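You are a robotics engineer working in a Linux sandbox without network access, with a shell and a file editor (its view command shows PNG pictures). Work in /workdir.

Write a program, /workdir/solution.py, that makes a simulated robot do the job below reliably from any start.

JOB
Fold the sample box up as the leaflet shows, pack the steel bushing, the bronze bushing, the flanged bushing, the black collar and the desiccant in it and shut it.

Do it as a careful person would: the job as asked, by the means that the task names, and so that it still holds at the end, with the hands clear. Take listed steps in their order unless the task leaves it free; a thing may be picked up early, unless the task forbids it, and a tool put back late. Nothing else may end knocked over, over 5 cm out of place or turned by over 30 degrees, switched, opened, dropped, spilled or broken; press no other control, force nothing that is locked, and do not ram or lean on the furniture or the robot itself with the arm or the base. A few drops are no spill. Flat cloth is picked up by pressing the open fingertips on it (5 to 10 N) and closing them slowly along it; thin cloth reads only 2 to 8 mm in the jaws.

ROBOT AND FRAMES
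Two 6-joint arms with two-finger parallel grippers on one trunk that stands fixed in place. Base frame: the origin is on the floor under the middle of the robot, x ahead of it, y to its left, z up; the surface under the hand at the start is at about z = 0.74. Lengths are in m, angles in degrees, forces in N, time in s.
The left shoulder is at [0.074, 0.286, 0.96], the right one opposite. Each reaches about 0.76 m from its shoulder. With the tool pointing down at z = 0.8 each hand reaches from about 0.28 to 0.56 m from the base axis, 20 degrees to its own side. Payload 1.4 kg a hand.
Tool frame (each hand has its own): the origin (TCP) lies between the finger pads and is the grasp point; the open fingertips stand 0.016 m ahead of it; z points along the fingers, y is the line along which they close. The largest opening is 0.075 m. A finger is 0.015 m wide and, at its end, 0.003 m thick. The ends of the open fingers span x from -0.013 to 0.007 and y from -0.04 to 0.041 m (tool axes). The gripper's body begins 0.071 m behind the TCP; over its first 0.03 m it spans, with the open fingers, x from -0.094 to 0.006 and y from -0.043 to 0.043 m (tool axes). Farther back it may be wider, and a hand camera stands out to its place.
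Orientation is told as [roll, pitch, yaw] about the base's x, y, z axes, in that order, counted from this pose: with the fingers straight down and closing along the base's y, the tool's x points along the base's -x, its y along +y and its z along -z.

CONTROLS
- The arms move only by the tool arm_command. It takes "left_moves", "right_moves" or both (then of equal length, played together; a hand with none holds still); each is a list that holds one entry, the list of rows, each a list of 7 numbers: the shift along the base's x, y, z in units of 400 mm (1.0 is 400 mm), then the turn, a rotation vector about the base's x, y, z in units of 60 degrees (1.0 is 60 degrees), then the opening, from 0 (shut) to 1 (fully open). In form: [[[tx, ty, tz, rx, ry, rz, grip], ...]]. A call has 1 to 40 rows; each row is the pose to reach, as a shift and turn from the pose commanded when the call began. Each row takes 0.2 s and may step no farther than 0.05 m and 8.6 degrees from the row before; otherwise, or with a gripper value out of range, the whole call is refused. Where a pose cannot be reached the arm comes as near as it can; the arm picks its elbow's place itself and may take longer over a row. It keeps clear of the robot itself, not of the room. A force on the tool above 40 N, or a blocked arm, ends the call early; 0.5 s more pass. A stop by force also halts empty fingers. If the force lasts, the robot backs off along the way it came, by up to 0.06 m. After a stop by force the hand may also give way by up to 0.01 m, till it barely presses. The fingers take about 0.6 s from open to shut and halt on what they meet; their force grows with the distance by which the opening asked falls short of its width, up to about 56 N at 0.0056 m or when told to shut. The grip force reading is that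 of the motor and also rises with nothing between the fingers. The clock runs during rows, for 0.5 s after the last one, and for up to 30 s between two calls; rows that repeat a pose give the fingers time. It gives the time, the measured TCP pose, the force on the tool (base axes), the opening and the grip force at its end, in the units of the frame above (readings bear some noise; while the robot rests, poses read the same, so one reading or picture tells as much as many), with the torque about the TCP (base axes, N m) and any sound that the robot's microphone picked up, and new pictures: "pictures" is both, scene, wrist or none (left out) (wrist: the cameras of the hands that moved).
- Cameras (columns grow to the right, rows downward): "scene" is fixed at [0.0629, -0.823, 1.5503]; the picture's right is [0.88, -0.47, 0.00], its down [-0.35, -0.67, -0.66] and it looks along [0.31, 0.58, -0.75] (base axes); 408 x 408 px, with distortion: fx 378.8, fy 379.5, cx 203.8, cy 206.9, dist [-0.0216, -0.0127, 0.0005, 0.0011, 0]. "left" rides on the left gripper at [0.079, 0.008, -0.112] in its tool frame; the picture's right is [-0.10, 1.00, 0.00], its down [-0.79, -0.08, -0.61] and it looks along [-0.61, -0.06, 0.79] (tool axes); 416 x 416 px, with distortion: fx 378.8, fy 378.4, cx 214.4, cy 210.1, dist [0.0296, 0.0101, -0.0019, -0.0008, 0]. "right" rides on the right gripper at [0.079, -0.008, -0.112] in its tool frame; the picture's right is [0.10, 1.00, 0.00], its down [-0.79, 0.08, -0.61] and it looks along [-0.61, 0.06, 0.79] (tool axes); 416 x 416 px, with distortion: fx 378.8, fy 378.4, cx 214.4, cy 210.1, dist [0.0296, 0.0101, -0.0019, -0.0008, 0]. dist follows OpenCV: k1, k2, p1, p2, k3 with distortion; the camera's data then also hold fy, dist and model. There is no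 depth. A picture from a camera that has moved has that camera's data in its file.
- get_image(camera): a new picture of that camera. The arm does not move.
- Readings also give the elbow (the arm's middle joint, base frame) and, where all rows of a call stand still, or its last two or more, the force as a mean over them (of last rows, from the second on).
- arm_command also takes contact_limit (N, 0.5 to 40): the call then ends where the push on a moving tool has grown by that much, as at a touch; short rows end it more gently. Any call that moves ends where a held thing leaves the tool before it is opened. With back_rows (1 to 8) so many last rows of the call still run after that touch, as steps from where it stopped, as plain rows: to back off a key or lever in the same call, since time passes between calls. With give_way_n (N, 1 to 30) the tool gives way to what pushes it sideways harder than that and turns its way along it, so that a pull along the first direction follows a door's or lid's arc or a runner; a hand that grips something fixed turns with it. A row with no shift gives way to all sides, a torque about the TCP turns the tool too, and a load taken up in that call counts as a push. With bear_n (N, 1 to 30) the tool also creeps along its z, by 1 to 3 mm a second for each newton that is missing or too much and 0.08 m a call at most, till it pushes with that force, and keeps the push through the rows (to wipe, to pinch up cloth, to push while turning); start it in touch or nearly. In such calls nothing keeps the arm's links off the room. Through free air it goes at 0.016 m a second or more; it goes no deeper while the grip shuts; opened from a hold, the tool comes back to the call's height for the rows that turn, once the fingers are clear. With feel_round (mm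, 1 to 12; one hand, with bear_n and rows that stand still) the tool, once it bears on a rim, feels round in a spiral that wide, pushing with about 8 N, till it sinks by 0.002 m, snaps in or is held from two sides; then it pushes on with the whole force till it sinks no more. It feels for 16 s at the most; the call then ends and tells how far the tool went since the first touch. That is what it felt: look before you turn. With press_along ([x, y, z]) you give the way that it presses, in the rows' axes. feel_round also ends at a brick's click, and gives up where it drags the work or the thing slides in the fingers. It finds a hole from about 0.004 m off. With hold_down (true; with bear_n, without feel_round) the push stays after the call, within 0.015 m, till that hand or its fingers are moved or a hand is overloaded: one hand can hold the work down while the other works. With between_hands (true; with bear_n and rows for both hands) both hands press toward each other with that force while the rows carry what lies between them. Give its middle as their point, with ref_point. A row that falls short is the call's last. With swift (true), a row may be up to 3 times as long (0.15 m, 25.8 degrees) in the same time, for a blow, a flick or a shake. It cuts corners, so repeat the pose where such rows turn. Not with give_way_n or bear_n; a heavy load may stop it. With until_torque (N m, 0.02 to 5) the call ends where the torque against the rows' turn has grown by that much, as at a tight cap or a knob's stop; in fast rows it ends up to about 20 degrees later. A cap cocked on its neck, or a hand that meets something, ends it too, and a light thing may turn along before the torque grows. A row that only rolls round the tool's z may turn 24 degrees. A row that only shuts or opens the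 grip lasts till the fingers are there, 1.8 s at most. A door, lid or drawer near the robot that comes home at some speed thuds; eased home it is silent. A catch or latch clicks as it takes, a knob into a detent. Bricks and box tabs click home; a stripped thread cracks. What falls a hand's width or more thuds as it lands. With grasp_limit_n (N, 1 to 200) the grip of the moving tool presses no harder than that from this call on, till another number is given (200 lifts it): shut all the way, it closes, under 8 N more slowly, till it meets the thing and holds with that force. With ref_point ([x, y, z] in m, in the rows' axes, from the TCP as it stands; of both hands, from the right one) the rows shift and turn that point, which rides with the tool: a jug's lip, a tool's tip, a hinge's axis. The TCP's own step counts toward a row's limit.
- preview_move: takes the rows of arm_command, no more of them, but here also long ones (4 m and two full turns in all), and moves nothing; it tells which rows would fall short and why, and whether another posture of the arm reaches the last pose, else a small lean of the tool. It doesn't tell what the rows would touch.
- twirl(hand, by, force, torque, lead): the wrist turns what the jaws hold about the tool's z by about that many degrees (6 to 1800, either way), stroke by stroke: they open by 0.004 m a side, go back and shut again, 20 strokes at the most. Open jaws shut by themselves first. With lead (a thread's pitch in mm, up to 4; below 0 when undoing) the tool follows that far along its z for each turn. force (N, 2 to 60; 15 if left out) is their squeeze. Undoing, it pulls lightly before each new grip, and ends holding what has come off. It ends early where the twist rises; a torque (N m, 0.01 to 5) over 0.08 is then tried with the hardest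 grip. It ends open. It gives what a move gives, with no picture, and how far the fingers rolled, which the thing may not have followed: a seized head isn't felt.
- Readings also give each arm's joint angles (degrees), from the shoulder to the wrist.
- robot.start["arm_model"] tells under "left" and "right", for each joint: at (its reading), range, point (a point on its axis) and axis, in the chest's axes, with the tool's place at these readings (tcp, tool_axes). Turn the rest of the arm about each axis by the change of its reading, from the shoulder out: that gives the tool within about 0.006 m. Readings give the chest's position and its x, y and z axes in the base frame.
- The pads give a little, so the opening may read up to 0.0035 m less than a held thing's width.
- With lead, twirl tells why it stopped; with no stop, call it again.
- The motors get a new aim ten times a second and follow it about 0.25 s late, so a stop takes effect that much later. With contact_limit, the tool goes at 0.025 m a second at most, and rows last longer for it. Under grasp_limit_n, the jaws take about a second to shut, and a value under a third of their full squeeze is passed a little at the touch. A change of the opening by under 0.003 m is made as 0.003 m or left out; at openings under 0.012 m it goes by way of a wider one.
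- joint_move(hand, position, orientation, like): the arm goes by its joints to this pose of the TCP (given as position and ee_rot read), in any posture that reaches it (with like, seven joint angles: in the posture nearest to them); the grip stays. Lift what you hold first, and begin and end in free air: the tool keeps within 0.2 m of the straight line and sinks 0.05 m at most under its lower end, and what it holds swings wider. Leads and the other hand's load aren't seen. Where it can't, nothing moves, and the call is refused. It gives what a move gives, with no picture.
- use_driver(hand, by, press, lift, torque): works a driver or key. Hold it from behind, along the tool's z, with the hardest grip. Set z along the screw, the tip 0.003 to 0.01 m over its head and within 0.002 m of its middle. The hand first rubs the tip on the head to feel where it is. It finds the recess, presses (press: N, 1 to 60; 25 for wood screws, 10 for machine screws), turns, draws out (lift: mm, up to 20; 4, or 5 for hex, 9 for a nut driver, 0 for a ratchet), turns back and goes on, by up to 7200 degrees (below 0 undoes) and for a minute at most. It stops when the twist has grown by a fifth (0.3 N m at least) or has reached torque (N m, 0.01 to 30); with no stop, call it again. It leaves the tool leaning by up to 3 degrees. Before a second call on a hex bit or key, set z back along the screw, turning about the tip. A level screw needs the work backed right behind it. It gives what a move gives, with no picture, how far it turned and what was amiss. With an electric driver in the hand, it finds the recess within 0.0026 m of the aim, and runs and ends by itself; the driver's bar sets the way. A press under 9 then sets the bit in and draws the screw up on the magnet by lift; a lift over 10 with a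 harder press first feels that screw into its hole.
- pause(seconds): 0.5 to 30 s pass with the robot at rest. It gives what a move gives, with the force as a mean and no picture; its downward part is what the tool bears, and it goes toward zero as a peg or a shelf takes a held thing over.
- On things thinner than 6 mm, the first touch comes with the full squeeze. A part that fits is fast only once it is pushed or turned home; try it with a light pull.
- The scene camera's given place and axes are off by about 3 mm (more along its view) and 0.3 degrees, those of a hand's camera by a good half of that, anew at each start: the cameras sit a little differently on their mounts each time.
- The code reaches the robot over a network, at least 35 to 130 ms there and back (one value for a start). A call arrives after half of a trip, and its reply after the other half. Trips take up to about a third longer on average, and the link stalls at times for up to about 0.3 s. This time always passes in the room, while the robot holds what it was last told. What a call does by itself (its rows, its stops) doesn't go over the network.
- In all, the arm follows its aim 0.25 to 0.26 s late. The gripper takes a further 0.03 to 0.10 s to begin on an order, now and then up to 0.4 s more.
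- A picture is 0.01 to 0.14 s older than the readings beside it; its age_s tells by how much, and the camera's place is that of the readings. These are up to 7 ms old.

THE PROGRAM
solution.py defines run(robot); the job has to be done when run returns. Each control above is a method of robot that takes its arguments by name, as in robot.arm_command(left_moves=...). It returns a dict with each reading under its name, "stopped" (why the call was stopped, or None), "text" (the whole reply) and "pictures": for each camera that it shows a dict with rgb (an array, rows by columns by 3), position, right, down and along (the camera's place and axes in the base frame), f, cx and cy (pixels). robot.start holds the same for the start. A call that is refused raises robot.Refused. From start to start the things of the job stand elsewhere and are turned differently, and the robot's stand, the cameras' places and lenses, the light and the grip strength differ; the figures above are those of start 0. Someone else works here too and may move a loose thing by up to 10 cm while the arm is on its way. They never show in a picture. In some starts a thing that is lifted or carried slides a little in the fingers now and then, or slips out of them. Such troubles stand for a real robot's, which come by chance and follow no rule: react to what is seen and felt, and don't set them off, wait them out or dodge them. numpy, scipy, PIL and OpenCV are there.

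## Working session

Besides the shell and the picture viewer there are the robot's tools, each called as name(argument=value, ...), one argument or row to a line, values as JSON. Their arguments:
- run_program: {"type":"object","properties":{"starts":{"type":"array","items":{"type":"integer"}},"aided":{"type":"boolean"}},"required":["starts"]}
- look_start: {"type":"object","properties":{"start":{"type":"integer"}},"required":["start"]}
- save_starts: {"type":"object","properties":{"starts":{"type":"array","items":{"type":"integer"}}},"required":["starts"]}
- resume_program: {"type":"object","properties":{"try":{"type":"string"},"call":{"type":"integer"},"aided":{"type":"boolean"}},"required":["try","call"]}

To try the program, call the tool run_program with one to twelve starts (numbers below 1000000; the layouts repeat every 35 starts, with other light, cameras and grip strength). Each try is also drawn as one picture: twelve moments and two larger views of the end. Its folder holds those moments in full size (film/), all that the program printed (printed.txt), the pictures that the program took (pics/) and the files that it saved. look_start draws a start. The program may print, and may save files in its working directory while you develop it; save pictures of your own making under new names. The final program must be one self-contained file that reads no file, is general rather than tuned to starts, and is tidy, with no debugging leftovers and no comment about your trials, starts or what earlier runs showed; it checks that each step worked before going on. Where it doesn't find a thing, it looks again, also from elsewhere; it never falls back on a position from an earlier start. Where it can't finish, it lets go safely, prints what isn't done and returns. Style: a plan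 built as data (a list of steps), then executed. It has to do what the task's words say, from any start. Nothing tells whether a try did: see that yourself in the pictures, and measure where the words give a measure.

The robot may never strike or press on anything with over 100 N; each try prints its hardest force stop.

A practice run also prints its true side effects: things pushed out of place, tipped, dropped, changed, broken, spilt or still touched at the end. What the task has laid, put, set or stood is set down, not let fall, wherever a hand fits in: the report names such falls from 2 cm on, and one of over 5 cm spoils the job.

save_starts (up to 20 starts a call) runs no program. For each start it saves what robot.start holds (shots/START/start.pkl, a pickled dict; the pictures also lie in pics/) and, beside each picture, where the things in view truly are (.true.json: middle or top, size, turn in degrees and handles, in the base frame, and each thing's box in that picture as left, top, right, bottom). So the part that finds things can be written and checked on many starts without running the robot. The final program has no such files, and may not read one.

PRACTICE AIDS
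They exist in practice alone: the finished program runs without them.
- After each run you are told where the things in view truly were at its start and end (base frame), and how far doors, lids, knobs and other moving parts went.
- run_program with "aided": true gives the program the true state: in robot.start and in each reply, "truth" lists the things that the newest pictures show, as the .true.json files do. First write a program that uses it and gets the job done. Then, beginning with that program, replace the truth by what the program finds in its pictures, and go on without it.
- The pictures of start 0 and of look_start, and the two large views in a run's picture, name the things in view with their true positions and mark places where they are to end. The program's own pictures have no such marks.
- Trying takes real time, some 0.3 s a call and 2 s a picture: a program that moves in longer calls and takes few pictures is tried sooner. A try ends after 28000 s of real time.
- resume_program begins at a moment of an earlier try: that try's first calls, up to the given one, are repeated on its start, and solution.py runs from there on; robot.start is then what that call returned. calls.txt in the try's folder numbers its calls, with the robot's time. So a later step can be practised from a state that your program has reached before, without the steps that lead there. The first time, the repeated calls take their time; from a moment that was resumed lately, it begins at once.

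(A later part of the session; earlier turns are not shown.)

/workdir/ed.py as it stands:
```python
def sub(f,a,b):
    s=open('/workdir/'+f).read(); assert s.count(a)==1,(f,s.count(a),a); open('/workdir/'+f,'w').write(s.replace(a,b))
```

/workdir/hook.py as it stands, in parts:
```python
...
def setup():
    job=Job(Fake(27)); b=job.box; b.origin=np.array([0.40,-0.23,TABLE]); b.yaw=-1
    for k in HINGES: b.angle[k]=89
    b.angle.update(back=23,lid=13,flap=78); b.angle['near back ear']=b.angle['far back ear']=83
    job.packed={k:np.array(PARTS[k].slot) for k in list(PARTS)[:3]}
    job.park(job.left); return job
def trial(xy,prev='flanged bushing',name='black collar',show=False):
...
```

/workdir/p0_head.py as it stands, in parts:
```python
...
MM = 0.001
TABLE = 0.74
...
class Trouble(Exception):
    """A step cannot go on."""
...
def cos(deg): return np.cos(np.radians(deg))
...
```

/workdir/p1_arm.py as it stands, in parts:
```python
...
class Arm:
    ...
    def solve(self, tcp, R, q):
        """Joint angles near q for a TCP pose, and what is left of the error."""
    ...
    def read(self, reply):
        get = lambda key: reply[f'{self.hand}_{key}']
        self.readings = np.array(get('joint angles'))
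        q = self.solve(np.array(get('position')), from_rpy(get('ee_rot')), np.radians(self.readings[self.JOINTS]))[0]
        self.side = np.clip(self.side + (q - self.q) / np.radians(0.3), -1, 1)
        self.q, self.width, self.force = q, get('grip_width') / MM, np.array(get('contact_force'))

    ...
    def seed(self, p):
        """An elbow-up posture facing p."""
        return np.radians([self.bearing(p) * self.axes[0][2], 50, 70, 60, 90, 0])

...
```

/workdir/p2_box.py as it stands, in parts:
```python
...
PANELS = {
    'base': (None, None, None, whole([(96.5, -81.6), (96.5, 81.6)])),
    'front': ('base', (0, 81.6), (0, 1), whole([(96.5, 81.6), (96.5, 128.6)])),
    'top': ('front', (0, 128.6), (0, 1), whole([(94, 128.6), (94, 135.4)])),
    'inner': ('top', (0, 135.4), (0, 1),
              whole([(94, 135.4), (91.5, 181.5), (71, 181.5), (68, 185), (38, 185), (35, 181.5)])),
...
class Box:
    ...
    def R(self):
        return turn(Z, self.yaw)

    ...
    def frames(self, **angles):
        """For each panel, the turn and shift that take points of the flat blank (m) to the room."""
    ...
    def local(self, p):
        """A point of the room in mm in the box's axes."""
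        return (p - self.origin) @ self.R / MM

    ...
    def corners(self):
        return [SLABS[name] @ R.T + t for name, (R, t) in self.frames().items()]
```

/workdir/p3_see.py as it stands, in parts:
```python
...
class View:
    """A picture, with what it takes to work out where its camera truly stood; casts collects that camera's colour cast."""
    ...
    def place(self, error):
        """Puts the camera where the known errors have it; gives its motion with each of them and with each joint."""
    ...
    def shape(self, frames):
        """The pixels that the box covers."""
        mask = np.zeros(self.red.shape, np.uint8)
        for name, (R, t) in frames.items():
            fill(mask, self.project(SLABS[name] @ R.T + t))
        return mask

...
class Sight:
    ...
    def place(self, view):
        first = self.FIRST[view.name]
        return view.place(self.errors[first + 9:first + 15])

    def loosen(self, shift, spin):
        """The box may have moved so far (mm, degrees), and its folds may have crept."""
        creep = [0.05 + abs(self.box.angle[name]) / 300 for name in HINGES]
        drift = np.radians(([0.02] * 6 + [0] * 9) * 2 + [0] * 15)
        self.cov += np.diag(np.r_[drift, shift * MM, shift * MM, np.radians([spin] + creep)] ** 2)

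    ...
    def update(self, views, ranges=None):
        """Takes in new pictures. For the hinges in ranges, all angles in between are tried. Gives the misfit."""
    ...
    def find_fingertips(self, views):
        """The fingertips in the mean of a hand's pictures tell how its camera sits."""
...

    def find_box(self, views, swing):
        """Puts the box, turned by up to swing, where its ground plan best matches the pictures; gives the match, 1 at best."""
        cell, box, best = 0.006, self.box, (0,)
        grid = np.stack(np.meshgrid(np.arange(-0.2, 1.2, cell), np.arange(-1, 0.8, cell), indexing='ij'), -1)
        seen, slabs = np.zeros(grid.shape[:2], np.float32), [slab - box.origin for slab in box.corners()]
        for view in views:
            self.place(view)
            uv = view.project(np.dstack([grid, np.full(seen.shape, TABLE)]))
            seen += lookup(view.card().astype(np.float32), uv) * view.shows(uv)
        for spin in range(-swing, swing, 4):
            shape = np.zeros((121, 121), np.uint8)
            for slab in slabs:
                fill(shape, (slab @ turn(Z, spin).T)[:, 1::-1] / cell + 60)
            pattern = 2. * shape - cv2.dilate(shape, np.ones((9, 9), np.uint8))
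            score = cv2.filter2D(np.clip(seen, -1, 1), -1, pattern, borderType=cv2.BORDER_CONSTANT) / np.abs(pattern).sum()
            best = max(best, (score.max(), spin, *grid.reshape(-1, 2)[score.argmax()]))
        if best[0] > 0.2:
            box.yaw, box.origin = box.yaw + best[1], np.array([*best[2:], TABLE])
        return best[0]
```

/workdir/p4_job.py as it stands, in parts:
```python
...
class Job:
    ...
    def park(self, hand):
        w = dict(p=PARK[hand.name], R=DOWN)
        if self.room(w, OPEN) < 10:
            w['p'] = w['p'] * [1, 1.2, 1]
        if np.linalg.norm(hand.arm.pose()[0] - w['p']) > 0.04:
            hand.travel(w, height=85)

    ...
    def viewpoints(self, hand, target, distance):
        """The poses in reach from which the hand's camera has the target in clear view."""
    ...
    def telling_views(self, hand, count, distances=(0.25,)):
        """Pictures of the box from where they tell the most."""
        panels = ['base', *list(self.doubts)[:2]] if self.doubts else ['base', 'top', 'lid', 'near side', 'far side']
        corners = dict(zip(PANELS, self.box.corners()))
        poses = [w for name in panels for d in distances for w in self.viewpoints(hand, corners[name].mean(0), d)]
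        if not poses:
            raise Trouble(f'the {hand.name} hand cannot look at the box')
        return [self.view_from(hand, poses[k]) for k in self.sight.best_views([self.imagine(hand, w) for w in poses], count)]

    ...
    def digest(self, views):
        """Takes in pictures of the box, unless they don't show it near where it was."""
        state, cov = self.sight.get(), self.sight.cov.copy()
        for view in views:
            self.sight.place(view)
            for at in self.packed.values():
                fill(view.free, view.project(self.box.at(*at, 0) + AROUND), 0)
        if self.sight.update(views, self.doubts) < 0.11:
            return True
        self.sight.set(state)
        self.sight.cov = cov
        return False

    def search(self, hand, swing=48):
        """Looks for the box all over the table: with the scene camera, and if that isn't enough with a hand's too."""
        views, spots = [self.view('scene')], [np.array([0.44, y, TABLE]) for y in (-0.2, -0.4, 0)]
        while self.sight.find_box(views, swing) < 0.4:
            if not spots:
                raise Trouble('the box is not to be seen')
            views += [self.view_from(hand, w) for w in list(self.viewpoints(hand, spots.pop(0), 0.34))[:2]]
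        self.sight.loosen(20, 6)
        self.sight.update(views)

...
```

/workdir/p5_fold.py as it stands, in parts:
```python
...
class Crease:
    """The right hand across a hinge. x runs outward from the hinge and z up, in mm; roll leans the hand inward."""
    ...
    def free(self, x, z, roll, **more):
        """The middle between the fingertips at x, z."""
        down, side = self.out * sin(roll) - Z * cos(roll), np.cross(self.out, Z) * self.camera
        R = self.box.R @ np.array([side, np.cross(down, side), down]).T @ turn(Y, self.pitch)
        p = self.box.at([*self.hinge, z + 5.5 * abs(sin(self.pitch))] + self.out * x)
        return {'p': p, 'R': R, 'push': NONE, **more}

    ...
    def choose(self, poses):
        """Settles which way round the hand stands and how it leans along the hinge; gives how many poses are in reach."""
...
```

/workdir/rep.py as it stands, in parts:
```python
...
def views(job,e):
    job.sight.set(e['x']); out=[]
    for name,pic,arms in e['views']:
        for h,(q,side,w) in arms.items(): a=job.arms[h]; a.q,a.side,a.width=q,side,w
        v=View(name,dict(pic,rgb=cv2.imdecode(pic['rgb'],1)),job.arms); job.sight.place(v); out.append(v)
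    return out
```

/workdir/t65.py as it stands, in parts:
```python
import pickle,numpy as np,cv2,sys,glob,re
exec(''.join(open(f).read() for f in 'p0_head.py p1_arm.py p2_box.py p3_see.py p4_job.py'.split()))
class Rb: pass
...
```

```bash
cd /workdir && sed -n 1,135p p3_see.py
```

```text
# ---------------------------------------------------------------- seeing

FINGER = [(0, -6, 2.5), (22, -22, 6), (56, -47, 20), (82, -94, 25)]    # mm: height over the tip, back edge, thickness
AROUND = np.array([(0.028 * cos(a), 0.028 * sin(a), z) for a in range(0, 360, 60) for z in (0.003, 0.022)])    # round any part
TABLE_END = -0.8                                       # right of this y other furniture may stand, in the colour of card
TINT = 0.3                                             # what is warmer than the camera's cast by this much is no background
SIGHTLINE = np.array([-sin(24), 0, cos(24)])           # through the part of a hand's picture that its fingers leave clear


def lookup(image, uv):
    """The picture's values at pixel positions."""
    flat = uv.reshape(len(uv), -1, 2).astype(np.float32)
    values = cv2.remap(image, flat[..., 0], flat[..., 1], cv2.INTER_LINEAR, borderMode=cv2.BORDER_REPLICATE)
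    return values.reshape(uv.shape[:-1] + image.shape[2:])


def fill(image, uv, value=1):
    cv2.fillConvexPoly(image, cv2.convexHull(np.round(np.clip(uv, -5000, 5000) * 8).astype(np.int32)), value, shift=3)


class View:
    """A picture, with what it takes to work out where its camera truly stood; casts collects that camera's colour cast."""

    def __init__(self, name, picture, arms, casts):
        self.name, self.arm, self.jitter = name, arms.get(name), np.zeros(6)
        self.rgb = picture['rgb'].astype(np.float32)
        self.K = np.array([[picture['f'], 0, picture['cx']], [0, picture.get('fy', picture['f']), picture['cy']], [0, 0, 1]])
        self.lens = np.array(picture.get('dist', np.zeros(5)), float)
        self.p = np.array(picture['position'], float)
        self.R = Rot.from_matrix(np.array([picture['right'], picture['down'], picture['along']], float).T).as_matrix()
        smooth = cv2.GaussianBlur(self.rgb, (0, 0), 0.7)
        self.red = smooth[..., 0] - smooth[..., 2]
        self.warmth = self.red / (smooth.mean(2) + 15)
        self.free = np.ones(self.red.shape, np.uint8)
        self.tcp, self.tool = self.p, self.R
        if self.arm:
            self.q, self.side, self.width = self.arm.q.copy(), self.arm.side.copy(), self.arm.width
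            self.tcp, self.tool = self.arm.chain(self.q)[:2]
            self.hide_hand()
        self.mount = self.tool.T @ (self.p - self.tcp), self.tool.T @ self.R
        self.place(np.zeros(6))
        self.hide_surroundings()
        for arm in arms.values():
            if arm is not self.arm:
                self.hide_arm(arm)
        shown = self.warmth[self.free > 0]
        if len(shown):
            casts.append(np.median(shown[shown < np.percentile(shown, 5) + TINT]))
        self.cast = min(np.median(casts or [0]), -0.05)

    def hide_surroundings(self):
        rows, columns = np.indices(self.free.shape)
        rays = np.dstack([columns, rows, np.ones_like(rows)]) @ np.linalg.inv(self.K).T @ self.R.T
        self.free[self.p[1] + rays[..., 1] * (TABLE - self.p[2]) / np.minimum(rays[..., 2], -0.01) < TABLE_END] = 0

    def hide_arm(self, arm):
        tcp, R, joints, _ = arm.true_chain(arm.true_q())
        cube = 0.04 * (np.indices((2, 2, 2)).reshape(3, -1).T * 2 - 1)
        tips = MM * np.array([(x, s * (arm.width / 2 + 5), 3) for x in (-9, 9) for s in (-1, 1)])
        pieces = [np.vstack([joints[a] + cube, joints[b] + cube]) for a, b in ((0, 2), (2, 3), (3, 5))]
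        for piece in pieces + [tcp + (np.vstack([HULL, tips]) + TIP) @ R.T]:
            if ((piece - self.p) @ self.R[:, 2]).min() > 0.02:
                fill(self.free, self.project(piece), 0)

    def hide_hand(self):
        pieces = [[(x, y, -h) for x in (-94, 7) for y in (-60, 60) for h in (80, 106)]]
        for s in (-1, 1):
            for pair in zip(FINGER, FINGER[1:]):
                pieces.append([(x, s * (self.width / 2 + y), -h) for h, back, thick in pair for x in (back, 7) for y in (0, thick)])
        for piece in pieces:
            fill(self.free, self.project(self.on_hand(piece)), 0)
        self.free = cv2.erode(self.free, np.ones((25, 25), np.uint8))

    def on_hand(self, points):
        return self.tcp + (np.array(points) * MM + TIP) @ self.tool.T

    def place(self, error):
        """Puts the camera where the known errors have it; gives its motion with each of them and with each joint."""
        offsets = joints = np.zeros((6, 6))
        if self.arm:
            q = self.q + self.arm.bias(self.q) - PLAY * self.side + self.jitter
            self.tcp, self.tool, points, axes = self.arm.true_chain(q)
            offsets, joints = (np.hstack([np.cross(points, axes) - lever, axes]) for lever in (self.arm.levers, 0))
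        self.p = self.tcp + self.tool @ (self.mount[0] + error[:3])
        self.R = self.tool @ Rot.from_rotvec(error[3:]).as_matrix() @ self.mount[1]
        axes = self.tool.T
        return np.vstack([offsets, np.eye(3, 6), np.hstack([axes, 0 * axes]), np.hstack([np.cross(self.p, axes), axes]), joints])

    def project(self, points):
        Q = (points - self.p) @ self.R
        x, y = np.moveaxis(Q[..., :2] / np.maximum(Q[..., 2:], 0.01), -1, 0)
        k1, k2, p1, p2 = self.lens[:4]
        r = np.minimum(x * x + y * y, 1.5)
        k = 1 + k1 * r + k2 * r * r
        bent = np.stack([x * k + 2 * p1 * x * y + p2 * (r + 2 * x * x), y * k + p1 * (r + 2 * y * y) + 2 * p2 * x * y], -1)
        return bent * self.K.diagonal()[:2] + self.K[:2, 2]

    def shows(self, uv):
        inside = (uv > 2).all(-1) & (uv < np.array(self.red.shape[::-1]) - 3).all(-1)
        return inside & (lookup(self.free, uv) > 0)

    def wrench(self, points, normals):
        """How far (pixels) points move along picture directions, for each shift and turn of them."""
        uv = self.project(points)
        g = np.stack([np.sum((self.project(points + 1e-4 * e) - uv) * normals, -1) for e in np.eye(3)], -1) / 1e-4
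        return np.hstack([g, np.cross(points, g)])

    def shape(self, frames):
        """The pixels that the box covers."""
        mask = np.zeros(self.red.shape, np.uint8)
        for name, (R, t) in frames.items():
            fill(mask, self.project(SLABS[name] @ R.T + t))
        return mask

    def card(self, mask=None):
        """From -1 (not card) to 1 (card) for each pixel; mask tells roughly where the card is."""
        inside = np.zeros_like(self.free) if mask is None else mask & self.free
        plain = np.median(self.warmth[(self.free > inside) & (self.warmth < self.cast + TINT)].tolist() or [self.cast])
        brown = np.median(self.warmth[inside > 0]) if inside.sum() > 500 else 0
        return np.clip((self.warmth - plain) / max(brown - plain, 0.35) * 4 - 2, -1, 1) * self.free

    def outline(self, frames, reach=3):
        """The points of the box's edges that show against the background: panel, point, and normal in the picture.
        Where another edge runs close behind one, as on a wall seen edge-on, neither is given."""
        names, faces, along = EDGES
        R, t = (np.array([frames[name][k] for name in PANELS])[names] for k in (0, 1))
        faces, along = np.einsum('nij,nkj->nki', R, faces) + t[:, None], np.einsum('nij,nj->ni', R, along)
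        uv = self.project(faces)
        tangent = self.project(faces[:, 0] + along * MM) - uv[:, 0]
        length = np.linalg.norm(tangent, axis=1, keepdims=True)
        normal = tangent[:, ::-1] * [1, -1] / (length + 1e-9)
        mask, middle = self.shape(frames), uv.mean(1)
        covered = lambda d: lookup(mask, middle + d * normal) > 0
        normal *= np.where(covered(4), -1, 1)[:, None]
```

```bash
cd /workdir && sed -n 168,395p p3_see.py
```

```text
        uv = self.project(grid)
        plane = cv2.blur(lookup(np.log(self.rgb + 10), uv), (7, 2))
        bare = cv2.erode(np.uint8(self.shows(uv) & (lookup(self.warmth, uv) < self.cast + TINT)), np.ones((5, 7), np.uint8)) > 0
        change = np.linalg.norm(np.roll(plane, 2, 0) - np.roll(plane, -2, 0), axis=2)
        change[:2] = change[-2:] = 0
        return np.array([np.percentile(row[seen], 35) if seen.sum() > 12 else np.nan for row, seen in zip(change, bare)])

    def field(self, floor):
        """The middle and half the width of the patch of a level plane in which a hand's picture is searched for parts."""
        ray = self.tool @ SIGHTLINE
        reach = (floor - self.p[2]) / ray[2]
        return self.p + ray * reach, 0.6 * reach

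    def clarity(self, spots):
        """From 0 to 1, how well a part at each of these spots on the table would show."""
        centre, span = self.field(TABLE)
        slant = angle_of(self.p[2] - TABLE, np.linalg.norm((spots - self.p)[:, :2], axis=1))
        shown = self.shows(self.project(spots[:, None] + AROUND)).all(1) & (np.abs(spots - centre) < span).all(1)
        return np.interp(slant, [46, 64], [1, 0]) * shown

    def rings(self, names, centre, span, floor):
        """Where the named parts may stand within span of centre, by its circular edges and its colour: (score, name, xy)."""
        cell = 1.25
        steps = np.arange(-span - 0.03, span + 0.03, cell * MM)
        grid = np.stack(np.meshgrid(steps, steps, indexing='ij'), -1) + centre[:2]
        k = np.arange(-22, 23) * cell
        spoke = k[:, None] + 1j * k + 1e-9
        smooth, slopes, found = cv2.GaussianBlur(self.rgb, (0, 0), 0.7), {}, []
        for height in (4, 17, 20):
            uv = self.project(np.dstack([grid, np.full(grid.shape[:2], floor + height * MM)]))
            top, shown = lookup(smooth, uv), self.shows(uv)
            along, across = np.gradient(top, axis=(0, 1))
            slope = np.mean((along + 1j * across) ** 2, 2)
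            slopes[height] = shown * slope / (np.abs(slope) + 6)
        plain = top[shown & (lookup(self.warmth, uv) < self.cast + TINT)]
        r, g, b = np.moveaxis(top / (np.median(plain, 0) + 1 if len(plain) > 8000 else 130), -1, 0)
        neutral = (r < 1.4 * b) & (g < 1.3 * r)
        colours = dict(orange=(r > 2.2 * b) & (r > 0.4), green=g > 1.5 * r, black=neutral & (g < 0.6), grey=neutral & (g > 0.47))
        for name in names:
            part, score = PARTS[name], 0
            for radius, height, weight in part.rims:
                ring = np.exp(-0.5 * ((np.abs(spoke) - radius) / 0.7) ** 2)
                ring = weight * ring / ring.sum() * (spoke / np.abs(spoke)) ** 2
                score += cv2.filter2D(slopes[height].real, -1, ring.real) + cv2.filter2D(slopes[height].imag, -1, ring.imag)
            face = np.abs(np.abs(spoke) - part.rims[0][0] + 2.5) < 1.5
            score *= np.minimum(1, 1.4 * cv2.filter2D(colours[part.colour] * 1., -1, face / face.sum()))
            peaks = (score > 0.3) & (score == cv2.dilate(score, np.ones((21, 21))))
            found += [(score[i, j], name, grid[i, j]) for i, j in np.argwhere(peaks)]
        return found


def edge_points(spacing=4):
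    """Points along all panels' outlines: panel number, the point on both faces, and the outline's direction."""
    names, faces, along = [], [], []
    for number, (_, _, _, outline) in enumerate(PANELS.values()):
        for a, b in zip(np.array(outline), np.roll(outline, -1, 0)):
            length = np.linalg.norm(b - a)
            for s in np.arange(3, length - 2, spacing):
                names.append(number)
                faces.append([[*(a + (b - a) * s / length), z] for z in (0, CARD)])
                along.append([*(b - a) / length, 0])
    return np.array(names), np.array(faces) * MM, np.array(along)


EDGES = edge_points()


class Sight:
    """One running estimate: for each camera its arm's joint offsets and shift and its mount; then the box's pose and hinges."""
    FIRST, BOX, FOLDS = {'left': 0, 'right': 15, 'scene': 30}, 45, 48
    JITTER = np.radians([0.08, 0.08, 0.08, 0.15, 0.15, 0.2])
    TOLERANCE = np.radians(np.r_[([0.5] * 6 + [0.12] * 6 + [0.4] * 3) * 2, [90] * 15, 0.12, 0.12, 0.5, [1] * len(HINGES)])

    def __init__(self, arms, box):
        self.arms, self.box = arms, box
        hand = np.r_[np.radians([0.7, 0.6, 0.9, 2.5, 2.5, 3]), [0.0015] * 3, [0.0025] * 3, np.radians([0.25] * 3)]
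        scene = np.r_[[1e-6] * 9, [0.005] * 3, np.radians([0.35] * 3)]
        self.cov = np.diag(np.r_[hand, hand, scene, [1e-4] * 3, np.radians([0.2] * len(HINGES))] ** 2)
        self.errors = np.zeros(self.BOX)

    def get(self):
        box = self.box
        return np.r_[self.errors, box.origin[:2], np.radians([box.yaw] + [box.angle[name] for name in HINGES])]

    def set(self, x):
        self.errors, pose, folds = np.split(x.copy(), [self.BOX, self.FOLDS])
        for name, arm in self.arms.items():
            arm.calibrate(*np.split(x[self.FIRST[name]:][:9], [6]))
        self.box.origin, self.box.yaw = np.array([*pose[:2], TABLE]), np.degrees(pose[2])
        self.box.angle = dict(zip(HINGES, np.degrees(folds)))

    def place(self, view):
        first = self.FIRST[view.name]
        return view.place(self.errors[first + 9:first + 15])

    def loosen(self, shift, spin):
        """The box may have moved so far (mm, degrees), and its folds may have crept."""
        creep = [0.05 + abs(self.box.angle[name]) / 300 for name in HINGES]
        drift = np.radians(([0.02] * 6 + [0] * 9) * 2 + [0] * 15)
        self.cov += np.diag(np.r_[drift, shift * MM, shift * MM, np.radians([spin] + creep)] ** 2)

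    def settle(self, name, angle, spread):
        """A hinge's angle is known from elsewhere, to within so many degrees."""
        k, self.box.angle[name] = self.FOLDS + HINGES.index(name), angle
        self.cov[k] = self.cov[:, k] = 0
        self.cov[k, k] = np.radians(spread) ** 2

    def box_twists(self, frames):
        """For each panel, its motion with the box's pose and with each hinge."""
        twists = {'base': np.zeros((3 + len(HINGES), 6))}
        twists['base'][:3] = [[*X, 0, 0, 0], [*Y, 0, 0, 0], [*np.cross(self.box.origin, Z), *Z]]
        for k, name in enumerate(HINGES):
            parent, hinge, way, _ = PANELS[name]
            R, t = frames[parent]
            axis, point = R @ np.cross([*way, 0], Z), R @ np.array([*hinge, CARD / 2]) * MM + t
            twists[name] = twists[parent].copy()
            twists[name][3 + k] = [*np.cross(point, axis), *axis]
        return np.array([twists[name] for name in PANELS])

    def jacobian(self, view, twists, panels, points, normals):
        """How the outline's points move across their edges with the estimate, and with the play of the view's own arm."""
        wrench, first = view.wrench(points, normals), self.FIRST[view.name]
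        J, own = np.zeros((len(points), len(self.cov))), -wrench @ self.place(view).T
        J[:, first:first + 15] = own[:, :15]
        J[:, self.BOX:] = np.einsum('nkj,nj->nk', twists[panels], wrench)
        return J, own[:, 15:]

    def best_views(self, views, count):
        """Which of these imagined pictures would together settle the most doubt."""
        frames, gains, chosen = self.box.frames(), [], []
        twists, known = self.box_twists(frames), np.linalg.inv(self.cov)
        for view in views:
            self.place(view)
            J, play = (part / 3 for part in self.jacobian(view, twists, *view.outline(frames, 12)))
            gains.append(J.T @ J - J.T @ play @ np.linalg.solve(play.T @ play + np.diag(self.JITTER ** -2), play.T @ J))
        for _ in range(min(count, len(views))):
            doubt = lambda k: np.inf if k in chosen else np.linalg.inv(known + gains[k]).diagonal() @ self.TOLERANCE ** -2
            chosen.append(min(range(len(views)), key=doubt))
            known += gains[chosen[-1]]
        return chosen

    def fit(self, views, reaches=(36, 24, 14, 8, 5, 3, 3)):
        """Fits the box's outline to the pictures, from coarse to fine; gives the covariance that results."""
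        prior, n = self.get(), len(self.cov)
        weight = np.diag(np.r_[np.zeros(n), np.tile(self.JITTER ** -2, len(views))])
        weight[:n, :n] = np.linalg.inv(self.cov)
        x = np.zeros(len(weight))
        for reach in reaches:
            frames = self.box.frames()
            twists, rows, shifts = self.box_twists(frames), [], []
            for k, view in enumerate(views):
                view.jitter = x[n + 6 * k:][:6]
                self.place(view)
                *outline, shift = view.edges(frames, reach)
                J = np.zeros((len(shift), len(x)))
                J[:, :n], J[:, n + 6 * k:n + 6 * k + 6] = self.jacobian(view, twists, *outline)
                rows.append(J)
                shifts.append(shift)
            J, shift, step = np.vstack(rows), np.concatenate(shifts), np.zeros(len(x))
            for scale in reach * np.array([1, 0.5, 0.3, 0.25]):
                w = 1 / (1 + ((shift - J @ step) / scale) ** 2) / (2 + reach / 3) ** 2
                total = (J.T * w) @ J + weight
                step = np.linalg.solve(total, (J.T * w) @ shift - weight @ x)
            x = x + step
            self.set(prior + x[:n])
        for k, view in enumerate(views):
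            view.jitter = x[n + 6 * k:][:6]
            self.place(view)
        return np.linalg.inv(total)[:n, :n]

    def misfit(self, views, **angles):
        """The pixels in which the box's shape and the pictures disagree, as a share of those it covers."""
        frames, wrong, covered = self.box.frames(**angles), 0, 1
        for view in views:
            shape = view.shape(frames)
            wrong += np.sum(np.maximum(view.evidence * (1 - 2. * shape), 0))
            covered += view.covered
        return wrong / covered

    def weigh(self, views):
        """Prepares the pictures for misfit, from where the box is taken to be."""
        frames = self.box.frames()
        for view in views:
            shape = view.shape(frames)
            view.evidence = view.card(shape) * cv2.dilate(shape, np.ones((101, 101), np.uint8))
            view.covered = np.sum(shape & view.free)

    def update(self, views, ranges=None):
        """Takes in new pictures. For the hinges in ranges, all angles in between are tried. Gives the misfit."""
        prior, cov = self.get(), self.fit(views)
        self.weigh(views)
        misfit = self.misfit(views)
        for name, (low, high) in (ranges or {}).items():
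            key = name.replace(' ', '_')
            other = min(np.arange(low, high + 1, 3), key=lambda a: self.misfit(views, **{key: a}))
            if abs(other - self.box.angle[name]) > 5:
                before = self.get()
                prior[self.FOLDS + HINGES.index(name)] = np.radians(other)
                self.set(prior)
                again = self.fit(views)
                if self.misfit(views) < misfit - 0.002:
                    cov, misfit = again, self.misfit(views)
                else:
                    self.set(before)
        self.cov = cov
        return misfit

    def find_fingertips(self, views):
        """The fingertips in the mean of a hand's pictures tell how its camera sits."""
        view, first = views[0], self.FIRST[views[0].name] + 9
        grey = np.mean([v.rgb.mean(2) for v in views], 0)
        for s in (-1, 1):
            camera = self.place(view)[9:15]
            points = view.on_hand([(3.5, s * view.width / 2, 0), (6, s * (view.width / 2 + 1), 0)])
            uv = view.project(points)
            u0, v0 = np.round(uv[1]).astype(int) - 18
            patch = grey[v0:v0 + 44, u0:u0 + 37]
            dark = patch < (np.percentile(patch, 5) + np.median(patch[:6])) / 2
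            top = np.argmax(np.cumprod(dark[::-1].sum(1) > 1)[::-1])
            if 2 < top < 34:
                columns = np.flatnonzero(dark[top + 6])
                found = [u0 + (columns[0] - 0.5 if s > 0 else columns[-1] + 0.5), v0 + top - 0.5]
                H = np.zeros((2, len(self.cov)))
                H[:, first:first + 6] = -view.wrench(points, np.eye(2)) @ camera.T
                gain = self.cov @ H.T @ np.linalg.inv(H @ self.cov @ H.T + np.eye(2))
                self.set(self.get() + gain @ (found - uv.diagonal()))
                self.cov -= gain @ H @ self.cov
```

```bash
cd /workdir && cat > hook4.py <<'EOF'
exec(open('hook.py').read().split("print(trial(")[0])
import json
from PIL import Image
job=setup(); job.park(job.left)
d='runs/133_start167/pics/'
def load(n):
    pic=json.load(open(d+n+'.json')); pic['rgb']=np.array(Image.open(d+n+'.png').convert('RGB')); return pic
def setarm(n):
    pic=load(n); v0=job.first_views['right']; Rc=Rot.from_matrix(np.array([pic['right'],pic['down'],pic['along']]).T).as_matrix()
    tool=Rc@v0.mount[1].T; tcp=np.array(pic['position'])-tool@v0.mount[0]; a=job.right.arm
    a.q=a.solve(tcp,tool,a.seed(tcp))[0]; a.width=75; return pic
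setarm('1117_right'); views=[View('scene',load('1118_scene'),job.arms,job.casts['scene'])]
print(job.sight.find_box(views,48),job.box.origin,job.box.yaw)
for n in ('1120_right','1122_right'): pic=setarm(n); views.append(View('right',pic,job.arms,job.casts['right']))
print(job.sight.find_box(views,48),job.box.origin,job.box.yaw)
job.sight.loosen(20,6); print(job.sight.update(views),job.box.origin,job.box.yaw)
job.doubts={'back':(8,28)}
c=dict(zip(PANELS,job.box.corners())); print([len(list(job.viewpoints(job.right,c[n].mean(0),0.25))) for n in ('base','back')])
tiles=[]
for v in views:
    job.sight.place(v); im=v.rgb.copy(); im[v.free==0]*=0.4; m=v.shape(job.box.frames()); im[cv2.Canny(m*255,50,100)>0]=(255,0,0); tiles.append(cv2.resize(im,(416,416)))
Image.fromarray(np.hstack(tiles).astype(np.uint8)).save('m1.png')
EOF
python hook4.py 42
```

```text
0.3278305178782979 [ 0.742 -0.028  0.74 ] -49
0.5478155522136389 [ 0.628 -0.13   0.74 ] -89
0.22832207733400994 [ 0.63207236 -0.14974998  0.74      ] -99.63970234881288
[0, 0]
```

View /workdir/m1.png

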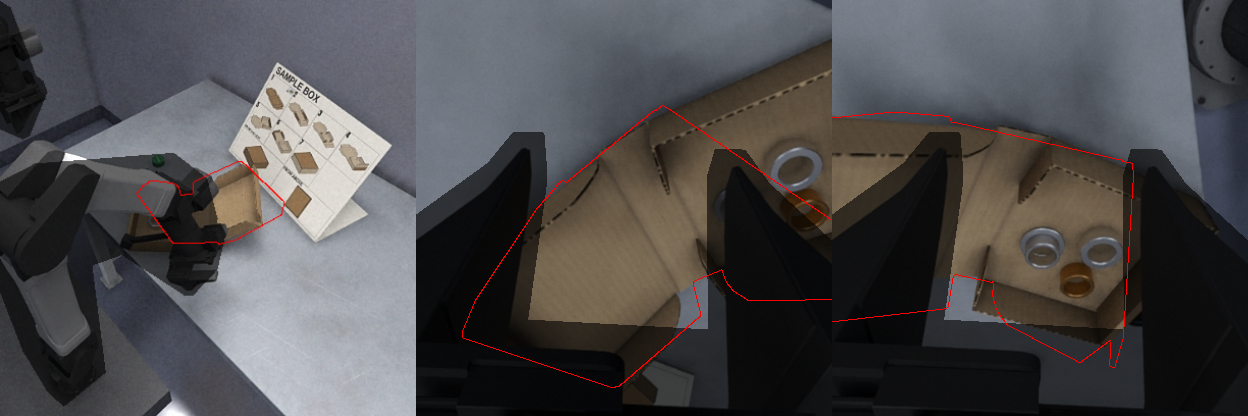

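```bash
cd /workdir && sed -n 1,32p p5_fold.py && python - <<'EOF'
from ed import sub
sub('p3_see.py','''    def find_box(self, views, swing):
        """Puts the box, turned by up to swing, where''','''    def find_box(self, views, yaws):
        """Puts the box, at one of the yaws, where''')
sub('p3_see.py',"for spin in range(-swing, swing, 4):","for spin in yaws - box.yaw:")
sub('p4_job.py',"""        while self.sight.find_box(views, swing) < 0.4:""","""        yaws = self.box.yaw + np.arange(-swing, swing, 4)
        while self.sight.find_box(views, yaws) < 0.4:""")
sub('p4_job.py',"""        if not poses:
            raise Trouble(f'the {hand.name} hand cannot look at the box')
""","")
sub('p4_job.py',"if self.sight.update(views, self.doubts) < 0.11:","if views and self.sight.update(views, self.doubts) < 0.11:")
EOF
sed -i 's/find_box(views,48)/find_box(views,np.arange(-49,47,4))/' hook4.py; python hook4.py 42; sed -n 90,110p dev.py; ls -d runs/131_*
```

```text
# ---------------------------------------------------------------- finding and placing the blank

FLAT_Y, WALLED_Y = -0.29, -0.23                        # the box's place for the right hand alone, and for both hands
FAR_X = 0.39                                           # as far out as lets the right hand round the box's far side
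NEAR_X = 0.41                                          # as far in as keeps the arms off the trunk at its near side and front


def find_blank(job):
    job.park(job.left)
    job.park(job.right)
    job.search(job.right, 180)


def calibrate(job, name):
    """Learns from pictures of the blank how far the hand truly is from where it is read."""
    hand = job.alone(job.hands[name])
    views = job.telling_views(hand, 8, (0.22, 0.31))
    job.sight.find_fingertips(views)
    job.expect(1, 0.3)
    if not job.digest(views):
        job.search(hand)
        raise Trouble(f'the {name} camera does not find the blank')


def find_table_edge(job):
    """The table ends at the first line toward the robot along which most of the pictures change colour."""
    hand, xs = job.alone(job.right), np.arange(0.36, 0.22, -0.002)
    poses = [next(job.viewpoints(hand, np.array([0.3, y, TABLE]), 0.32), None) for y in (-0.4, -0.2, 0)]
    views = [job.view_from(hand, w) for w in poses if w] + [job.view('scene')]
    for view in views:
0.3278305178782979 [ 0.742 -0.028  0.74 ] -49
0.5237996405425953 [ 0.454 -0.064  0.74 ] 43
0.057128902003460956 [ 0.43972774 -0.05817347  0.74      ] 46.06538730985144
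[9, 3]
            trouble=_attempt(job,wrapped,arguments,TRIES); g[step.__name__]=keep
            if trouble: print('FAILED',number,title); break
        else:
            job.take(robot.pause(seconds=0.5)); pickle.dump(dict(dump(job),n=robot.n),open(f'state{number+1}.pkl','wb')); log(number+1,'end call',robot.n)
    finally:
        log('casts',{k:np.round(100*np.percentile(v,[0,25,50,75,100])) for k,v in job.casts.items()})
        pickle.dump(SEEN,open('seen.pkl','wb')); pickle.dump(JOINT,open('joint.pkl','wb')); print('t%d cpu%d'%(TRUE.time,time.process_time()-T0),state(TRUE if TRUE.seen else job.box))
runs/131_start136
runs/131_start304
runs/131_start308
runs/131_start309
runs/131_start338
runs/131_start343
runs/131_start348
runs/131_start349
runs/131_start359
runs/131_start362
runs/131_start364
runs/131_start365
```

View /workdir/m1.png

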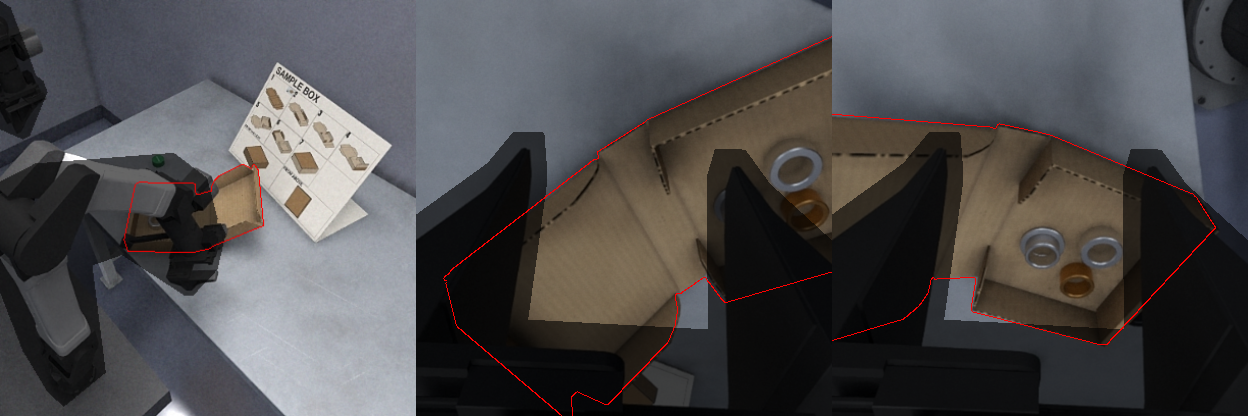

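```bash
cd /workdir && python - <<'EOF'
from ed import sub
sub('p5_fold.py',"""    job.sight.find_fingertips(views)
""","""    if views:
        job.sight.find_fingertips(views)
""")
EOF
cat > hook5.py <<'EOF'
exec(open('hook.py').read().split("print(trial(")[0])
job=setup(); box=job.box; goal=np.array([0.39,-0.23,TABLE])
for dy in (-.1,-.05,0,.05,.1,.17):
    row=[]
    for dx in (-.04,0,.05,.1):
        cell=''
        for yaw in (-20,0,20):
            box.origin=goal+[dx,dy,0]; box.yaw=yaw
            for name in ('far side','near side'):
                wall=Crease(job,name); grasp_=lambda z: wall.free(26*cos(wall.start),z,0,grip=36)
                moved=lambda w: dict(p=goal+box.local(w['p'])*MM,R=box.R.T@w['R'])
                cell+=str(wall.choose(lambda:[grasp_(70),grasp_(26),moved(grasp_(27)),moved(grasp_(70))]))
            cell+=' '
        row.append(cell)
    print(dy,row)
EOF
python hook5.py 42; grep -n "slide\b" p*.py; sed -n 195,262p p6_shut.py; grep -n "def raise_back" -A24 p6_shut.py; grep -n "def press_home" -A20 p6_shut.py
```

```text
-0.1 ['44 44 44 ', '44 44 44 ', '44 44 44 ', '44 04 44 ']
-0.05 ['44 44 44 ', '44 44 44 ', '44 44 44 ', '44 04 44 ']
0 ['44 44 44 ', '44 44 44 ', '44 44 44 ', '44 04 44 ']
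0.05 ['44 44 44 ', '44 44 44 ', '44 44 44 ', '44 44 04 ']
0.1 ['44 44 44 ', '44 44 44 ', '44 44 44 ', '44 04 04 ']
0.17 ['44 44 44 ', '44 44 44 ', '44 44 04 ', '04 04 04 ']
p5_fold.py:62:def slide(job, goal, name='far side'):
p5_fold.py:91:        (slide if walled else drag)(job, np.array([x, y, TABLE]))
p5_fold.py:93:    raise Trouble('the box does not slide into place')
p6_shut.py:88:        slide(job, None, f'{side} side')
    hand, box = job.right, job.box
    for back, lid, roll, force in stages:
        w = on_lid(box, back, lid, 105, 2, roll, force, rows=5, rough=True)
        hand.persist(w)
        if (w['p'] - hand.arm.pose()[0]) @ unit(w['push']) > 14 * MM:
            return False
    return True


def tuck_wing(job):
    """Frees a near wing that lands on the side's edge: one fingertip pushes the lid on while the other presses the wing in."""
    box = job.box

    def astride(lid, width, lean):
        p, R = box.on('lid', -39, -233.8, -2, back=89, lid=lid)
        axes = box.R @ turn(X, 32) @ turn(Y, -lean) @ turn(Z, -90) @ DOWN
        return dict(p=p - width / 2 * MM * axes[:, 1], R=axes, grip=width, ramp=True, push=2 * R[:, 2], at=width / 2, rows=5, rough=True)

    job.right.persist(on_lid(box, 89, 28, 105, 2, 32, 2, rows=5, rough=True), *[astride(*stage) for stage in (
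        (28, 0, 0), (28, 72, -6), (28, 72, 25), (30, 44, 25), (44, 44, 25), (56, 44, 25), (56, 72, 25), (56, 72, -10), (56, 0, -10))])


def close_lid(job):
    """The right hand pushes the lid over. The left holds the front wall, and its inner finger guides the flap in."""
    left, right, box = job.left, job.right, job.box
    job.look(job.alone(right))
    if box.angle['back'] + box.angle['lid'] < 70:
        place_box(job, 'far', WALLED_Y, slack=2.5)
    back, lid, span = box.angle['back'], box.angle['lid'], Straddle(job, -30)
    horn = lambda roll, width=12: span((73 + width * cos(roll), 43 + width * sin(roll)), roll, width, ramp=False)
    right.travel(on_lid(box, back, lid, 175, 35, 10), height=120)
    right.move(on_lid(box, back, lid, 150, 35, 22, rough=True), on_lid(box, back, lid, 120, 22, 30, rough=True))
    left.travel(above(span((92, 35), -32, 32), 35), height=85, settle=1)
    left.move(span((92, 35), -32, 32), settle=1)
    left.persist(dict(horn(-32), rows=4), settle=1)
    left.pinch(6, 7, 22, 'front wall')
    job.expect(6, 3, {'back': (47, 30, 91), 'lid': (25, 0, 92)})
    right.persist(*[on_lid(box, max(b, back), max(a, lid), 110, 2, 34, force, rows=4, rough=True) for b, a, force in
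                    ((50, 4, 0.5), (65, 8, 1), (80, 10, 1.5), (88, 20, 2), (89, 35, 2)) if b + a > back + lid + 5])
    seated = push_lid(job, [(89, 44, 32, 2), (89, 53, 30, 2), (89, 62, 28, 2)])
    if not seated:
        tuck_wing(job)
        seated = push_lid(job, [(89, 62, 28, 2)])
    if seated:
        left.persist(dict(horn(-17), grip=0, rows=6))
        seated = push_lid(job, [(89, angle, 25, 2.5) for angle in (68, 76, 84)])
    if not seated:
        right.persist(on_lid(box, 85, 25, 110, 10, 34, rows=10, rough=True), on_lid(box, 45, 15, 120, 25, 30, rows=8, rough=True))
    left.jaws(20)
    left.persist(drawn_back(left.here(), 45), span((135, 90), -35, 20))
    if seated:
        right.persist(on_lid(box, 90, 90, 105, 2, 15, 3, rows=4), on_lid(box, 90, 90, 105, 2, 15, 7, rows=4))
        right.wait(8)
        right.persist(dict(push=NONE, rows=3), on_lid(box, 85, 80, 105, 50, 15, rows=8))
    right.move(dict(p=box.at(-20, box.local(right.here()['p'])[1], 215), rough=True))
    box.angle.update(back=50, lid=45)
    look_at_lid(job)
    if box.angle['lid'] + box.angle['back'] < 172:
        raise Trouble('the lid does not stay shut')
127:def raise_back(job):
128-    """Creases the back wall by the far wing, while the box is empty and can be held down from inside."""
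129-    hand, left, box = job.right, job.left, job.box
130-
131-    def held(back, stance, force=0):
132-        p = box.on('far wing', 104, -171, back=back, lid=0, far_wing=88)[0]
133-        R = box.R @ turn(X, stance[0] - back) @ turn(Y, -stance[1]) @ turn(Z, 90) @ DOWN
134-        return dict(p=p, R=R, push=force * box.frames(back=back, lid=0)['lid'][0][:, 2], at=0)
135-
136-    def astride(back, stance):
137-        w = held(back, stance)
138-        return dict(w, p=w['p'] - 45 * MM * box.R @ turn(X, stance[0] - back) @ -Z, grip=34 + stance[1] / 2)
139-
140-    for _ in range(3):
141-        if box.angle['back'] + box.angle['lid'] > 30:
142-            return
143-        if box.angle['far wing'] < 79:
144-            fold_wing(job, 'far wing')
145-        place_box(job, 'far', WALLED_Y)
146-        start = max(0, box.angle['back'])
147-        arc = lambda stance: [held(a, stance, min(2, a / 8)) for a in np.arange(start, 89, 4)]
148-        stances = [(roll, pitch) for roll in (35, 28, 20, 12) for pitch in (0, 10, 20)]
149-        stance, n = hand.choose(stances, lambda stance: [astride(start, stance)] + arc(stance))
150-        job.arrive(hand, lambda: astride(start, stance))
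151-        pin_base(job)
172:def press_home(job):
173-    """Presses the front wall's top level again, since raising the back wall lifts it a little."""
174-    hand, box = job.alone(job.right), job.box
175-    job.arrive(hand, lambda: on_wall_top(box, 0, 75))
176-    hand.move(on_wall_top(box, 0, 56, 76), settle=1)
177-    hand.bear(on_wall_top(box, 0, 51, 76), 22)
178-    hand.persist(dict(push=-29 * Z, rows=5))
179-    hand.wait(3)
180-    hand.persist(dict(push=NONE, rows=3), on_wall_top(box, 0, 90))
181-    job.expect(2, 1, {'front': (89, 45, 91), 'top': (89, 84, 96), 'inner': (90, 84, 96)})
182-    job.look(hand)
183-    if box.angle['front'] < 80:
184-        raise Trouble('the front wall has come open')
185-
186-
187-def on_lid(box, back, lid, s, off, roll, force=0, **more):
188-    """The right hand's shut tip at the lid's outside, s mm from its hinge."""
189-    p, R = box.on('lid', -20, -128.8 - s, -off, back=back, lid=lid)
190-    return dict(p=p, R=box.R @ turn(X, roll) @ DOWN, push=force * R[:, 2], at=0, grip=0, **more)
191-
192-
```

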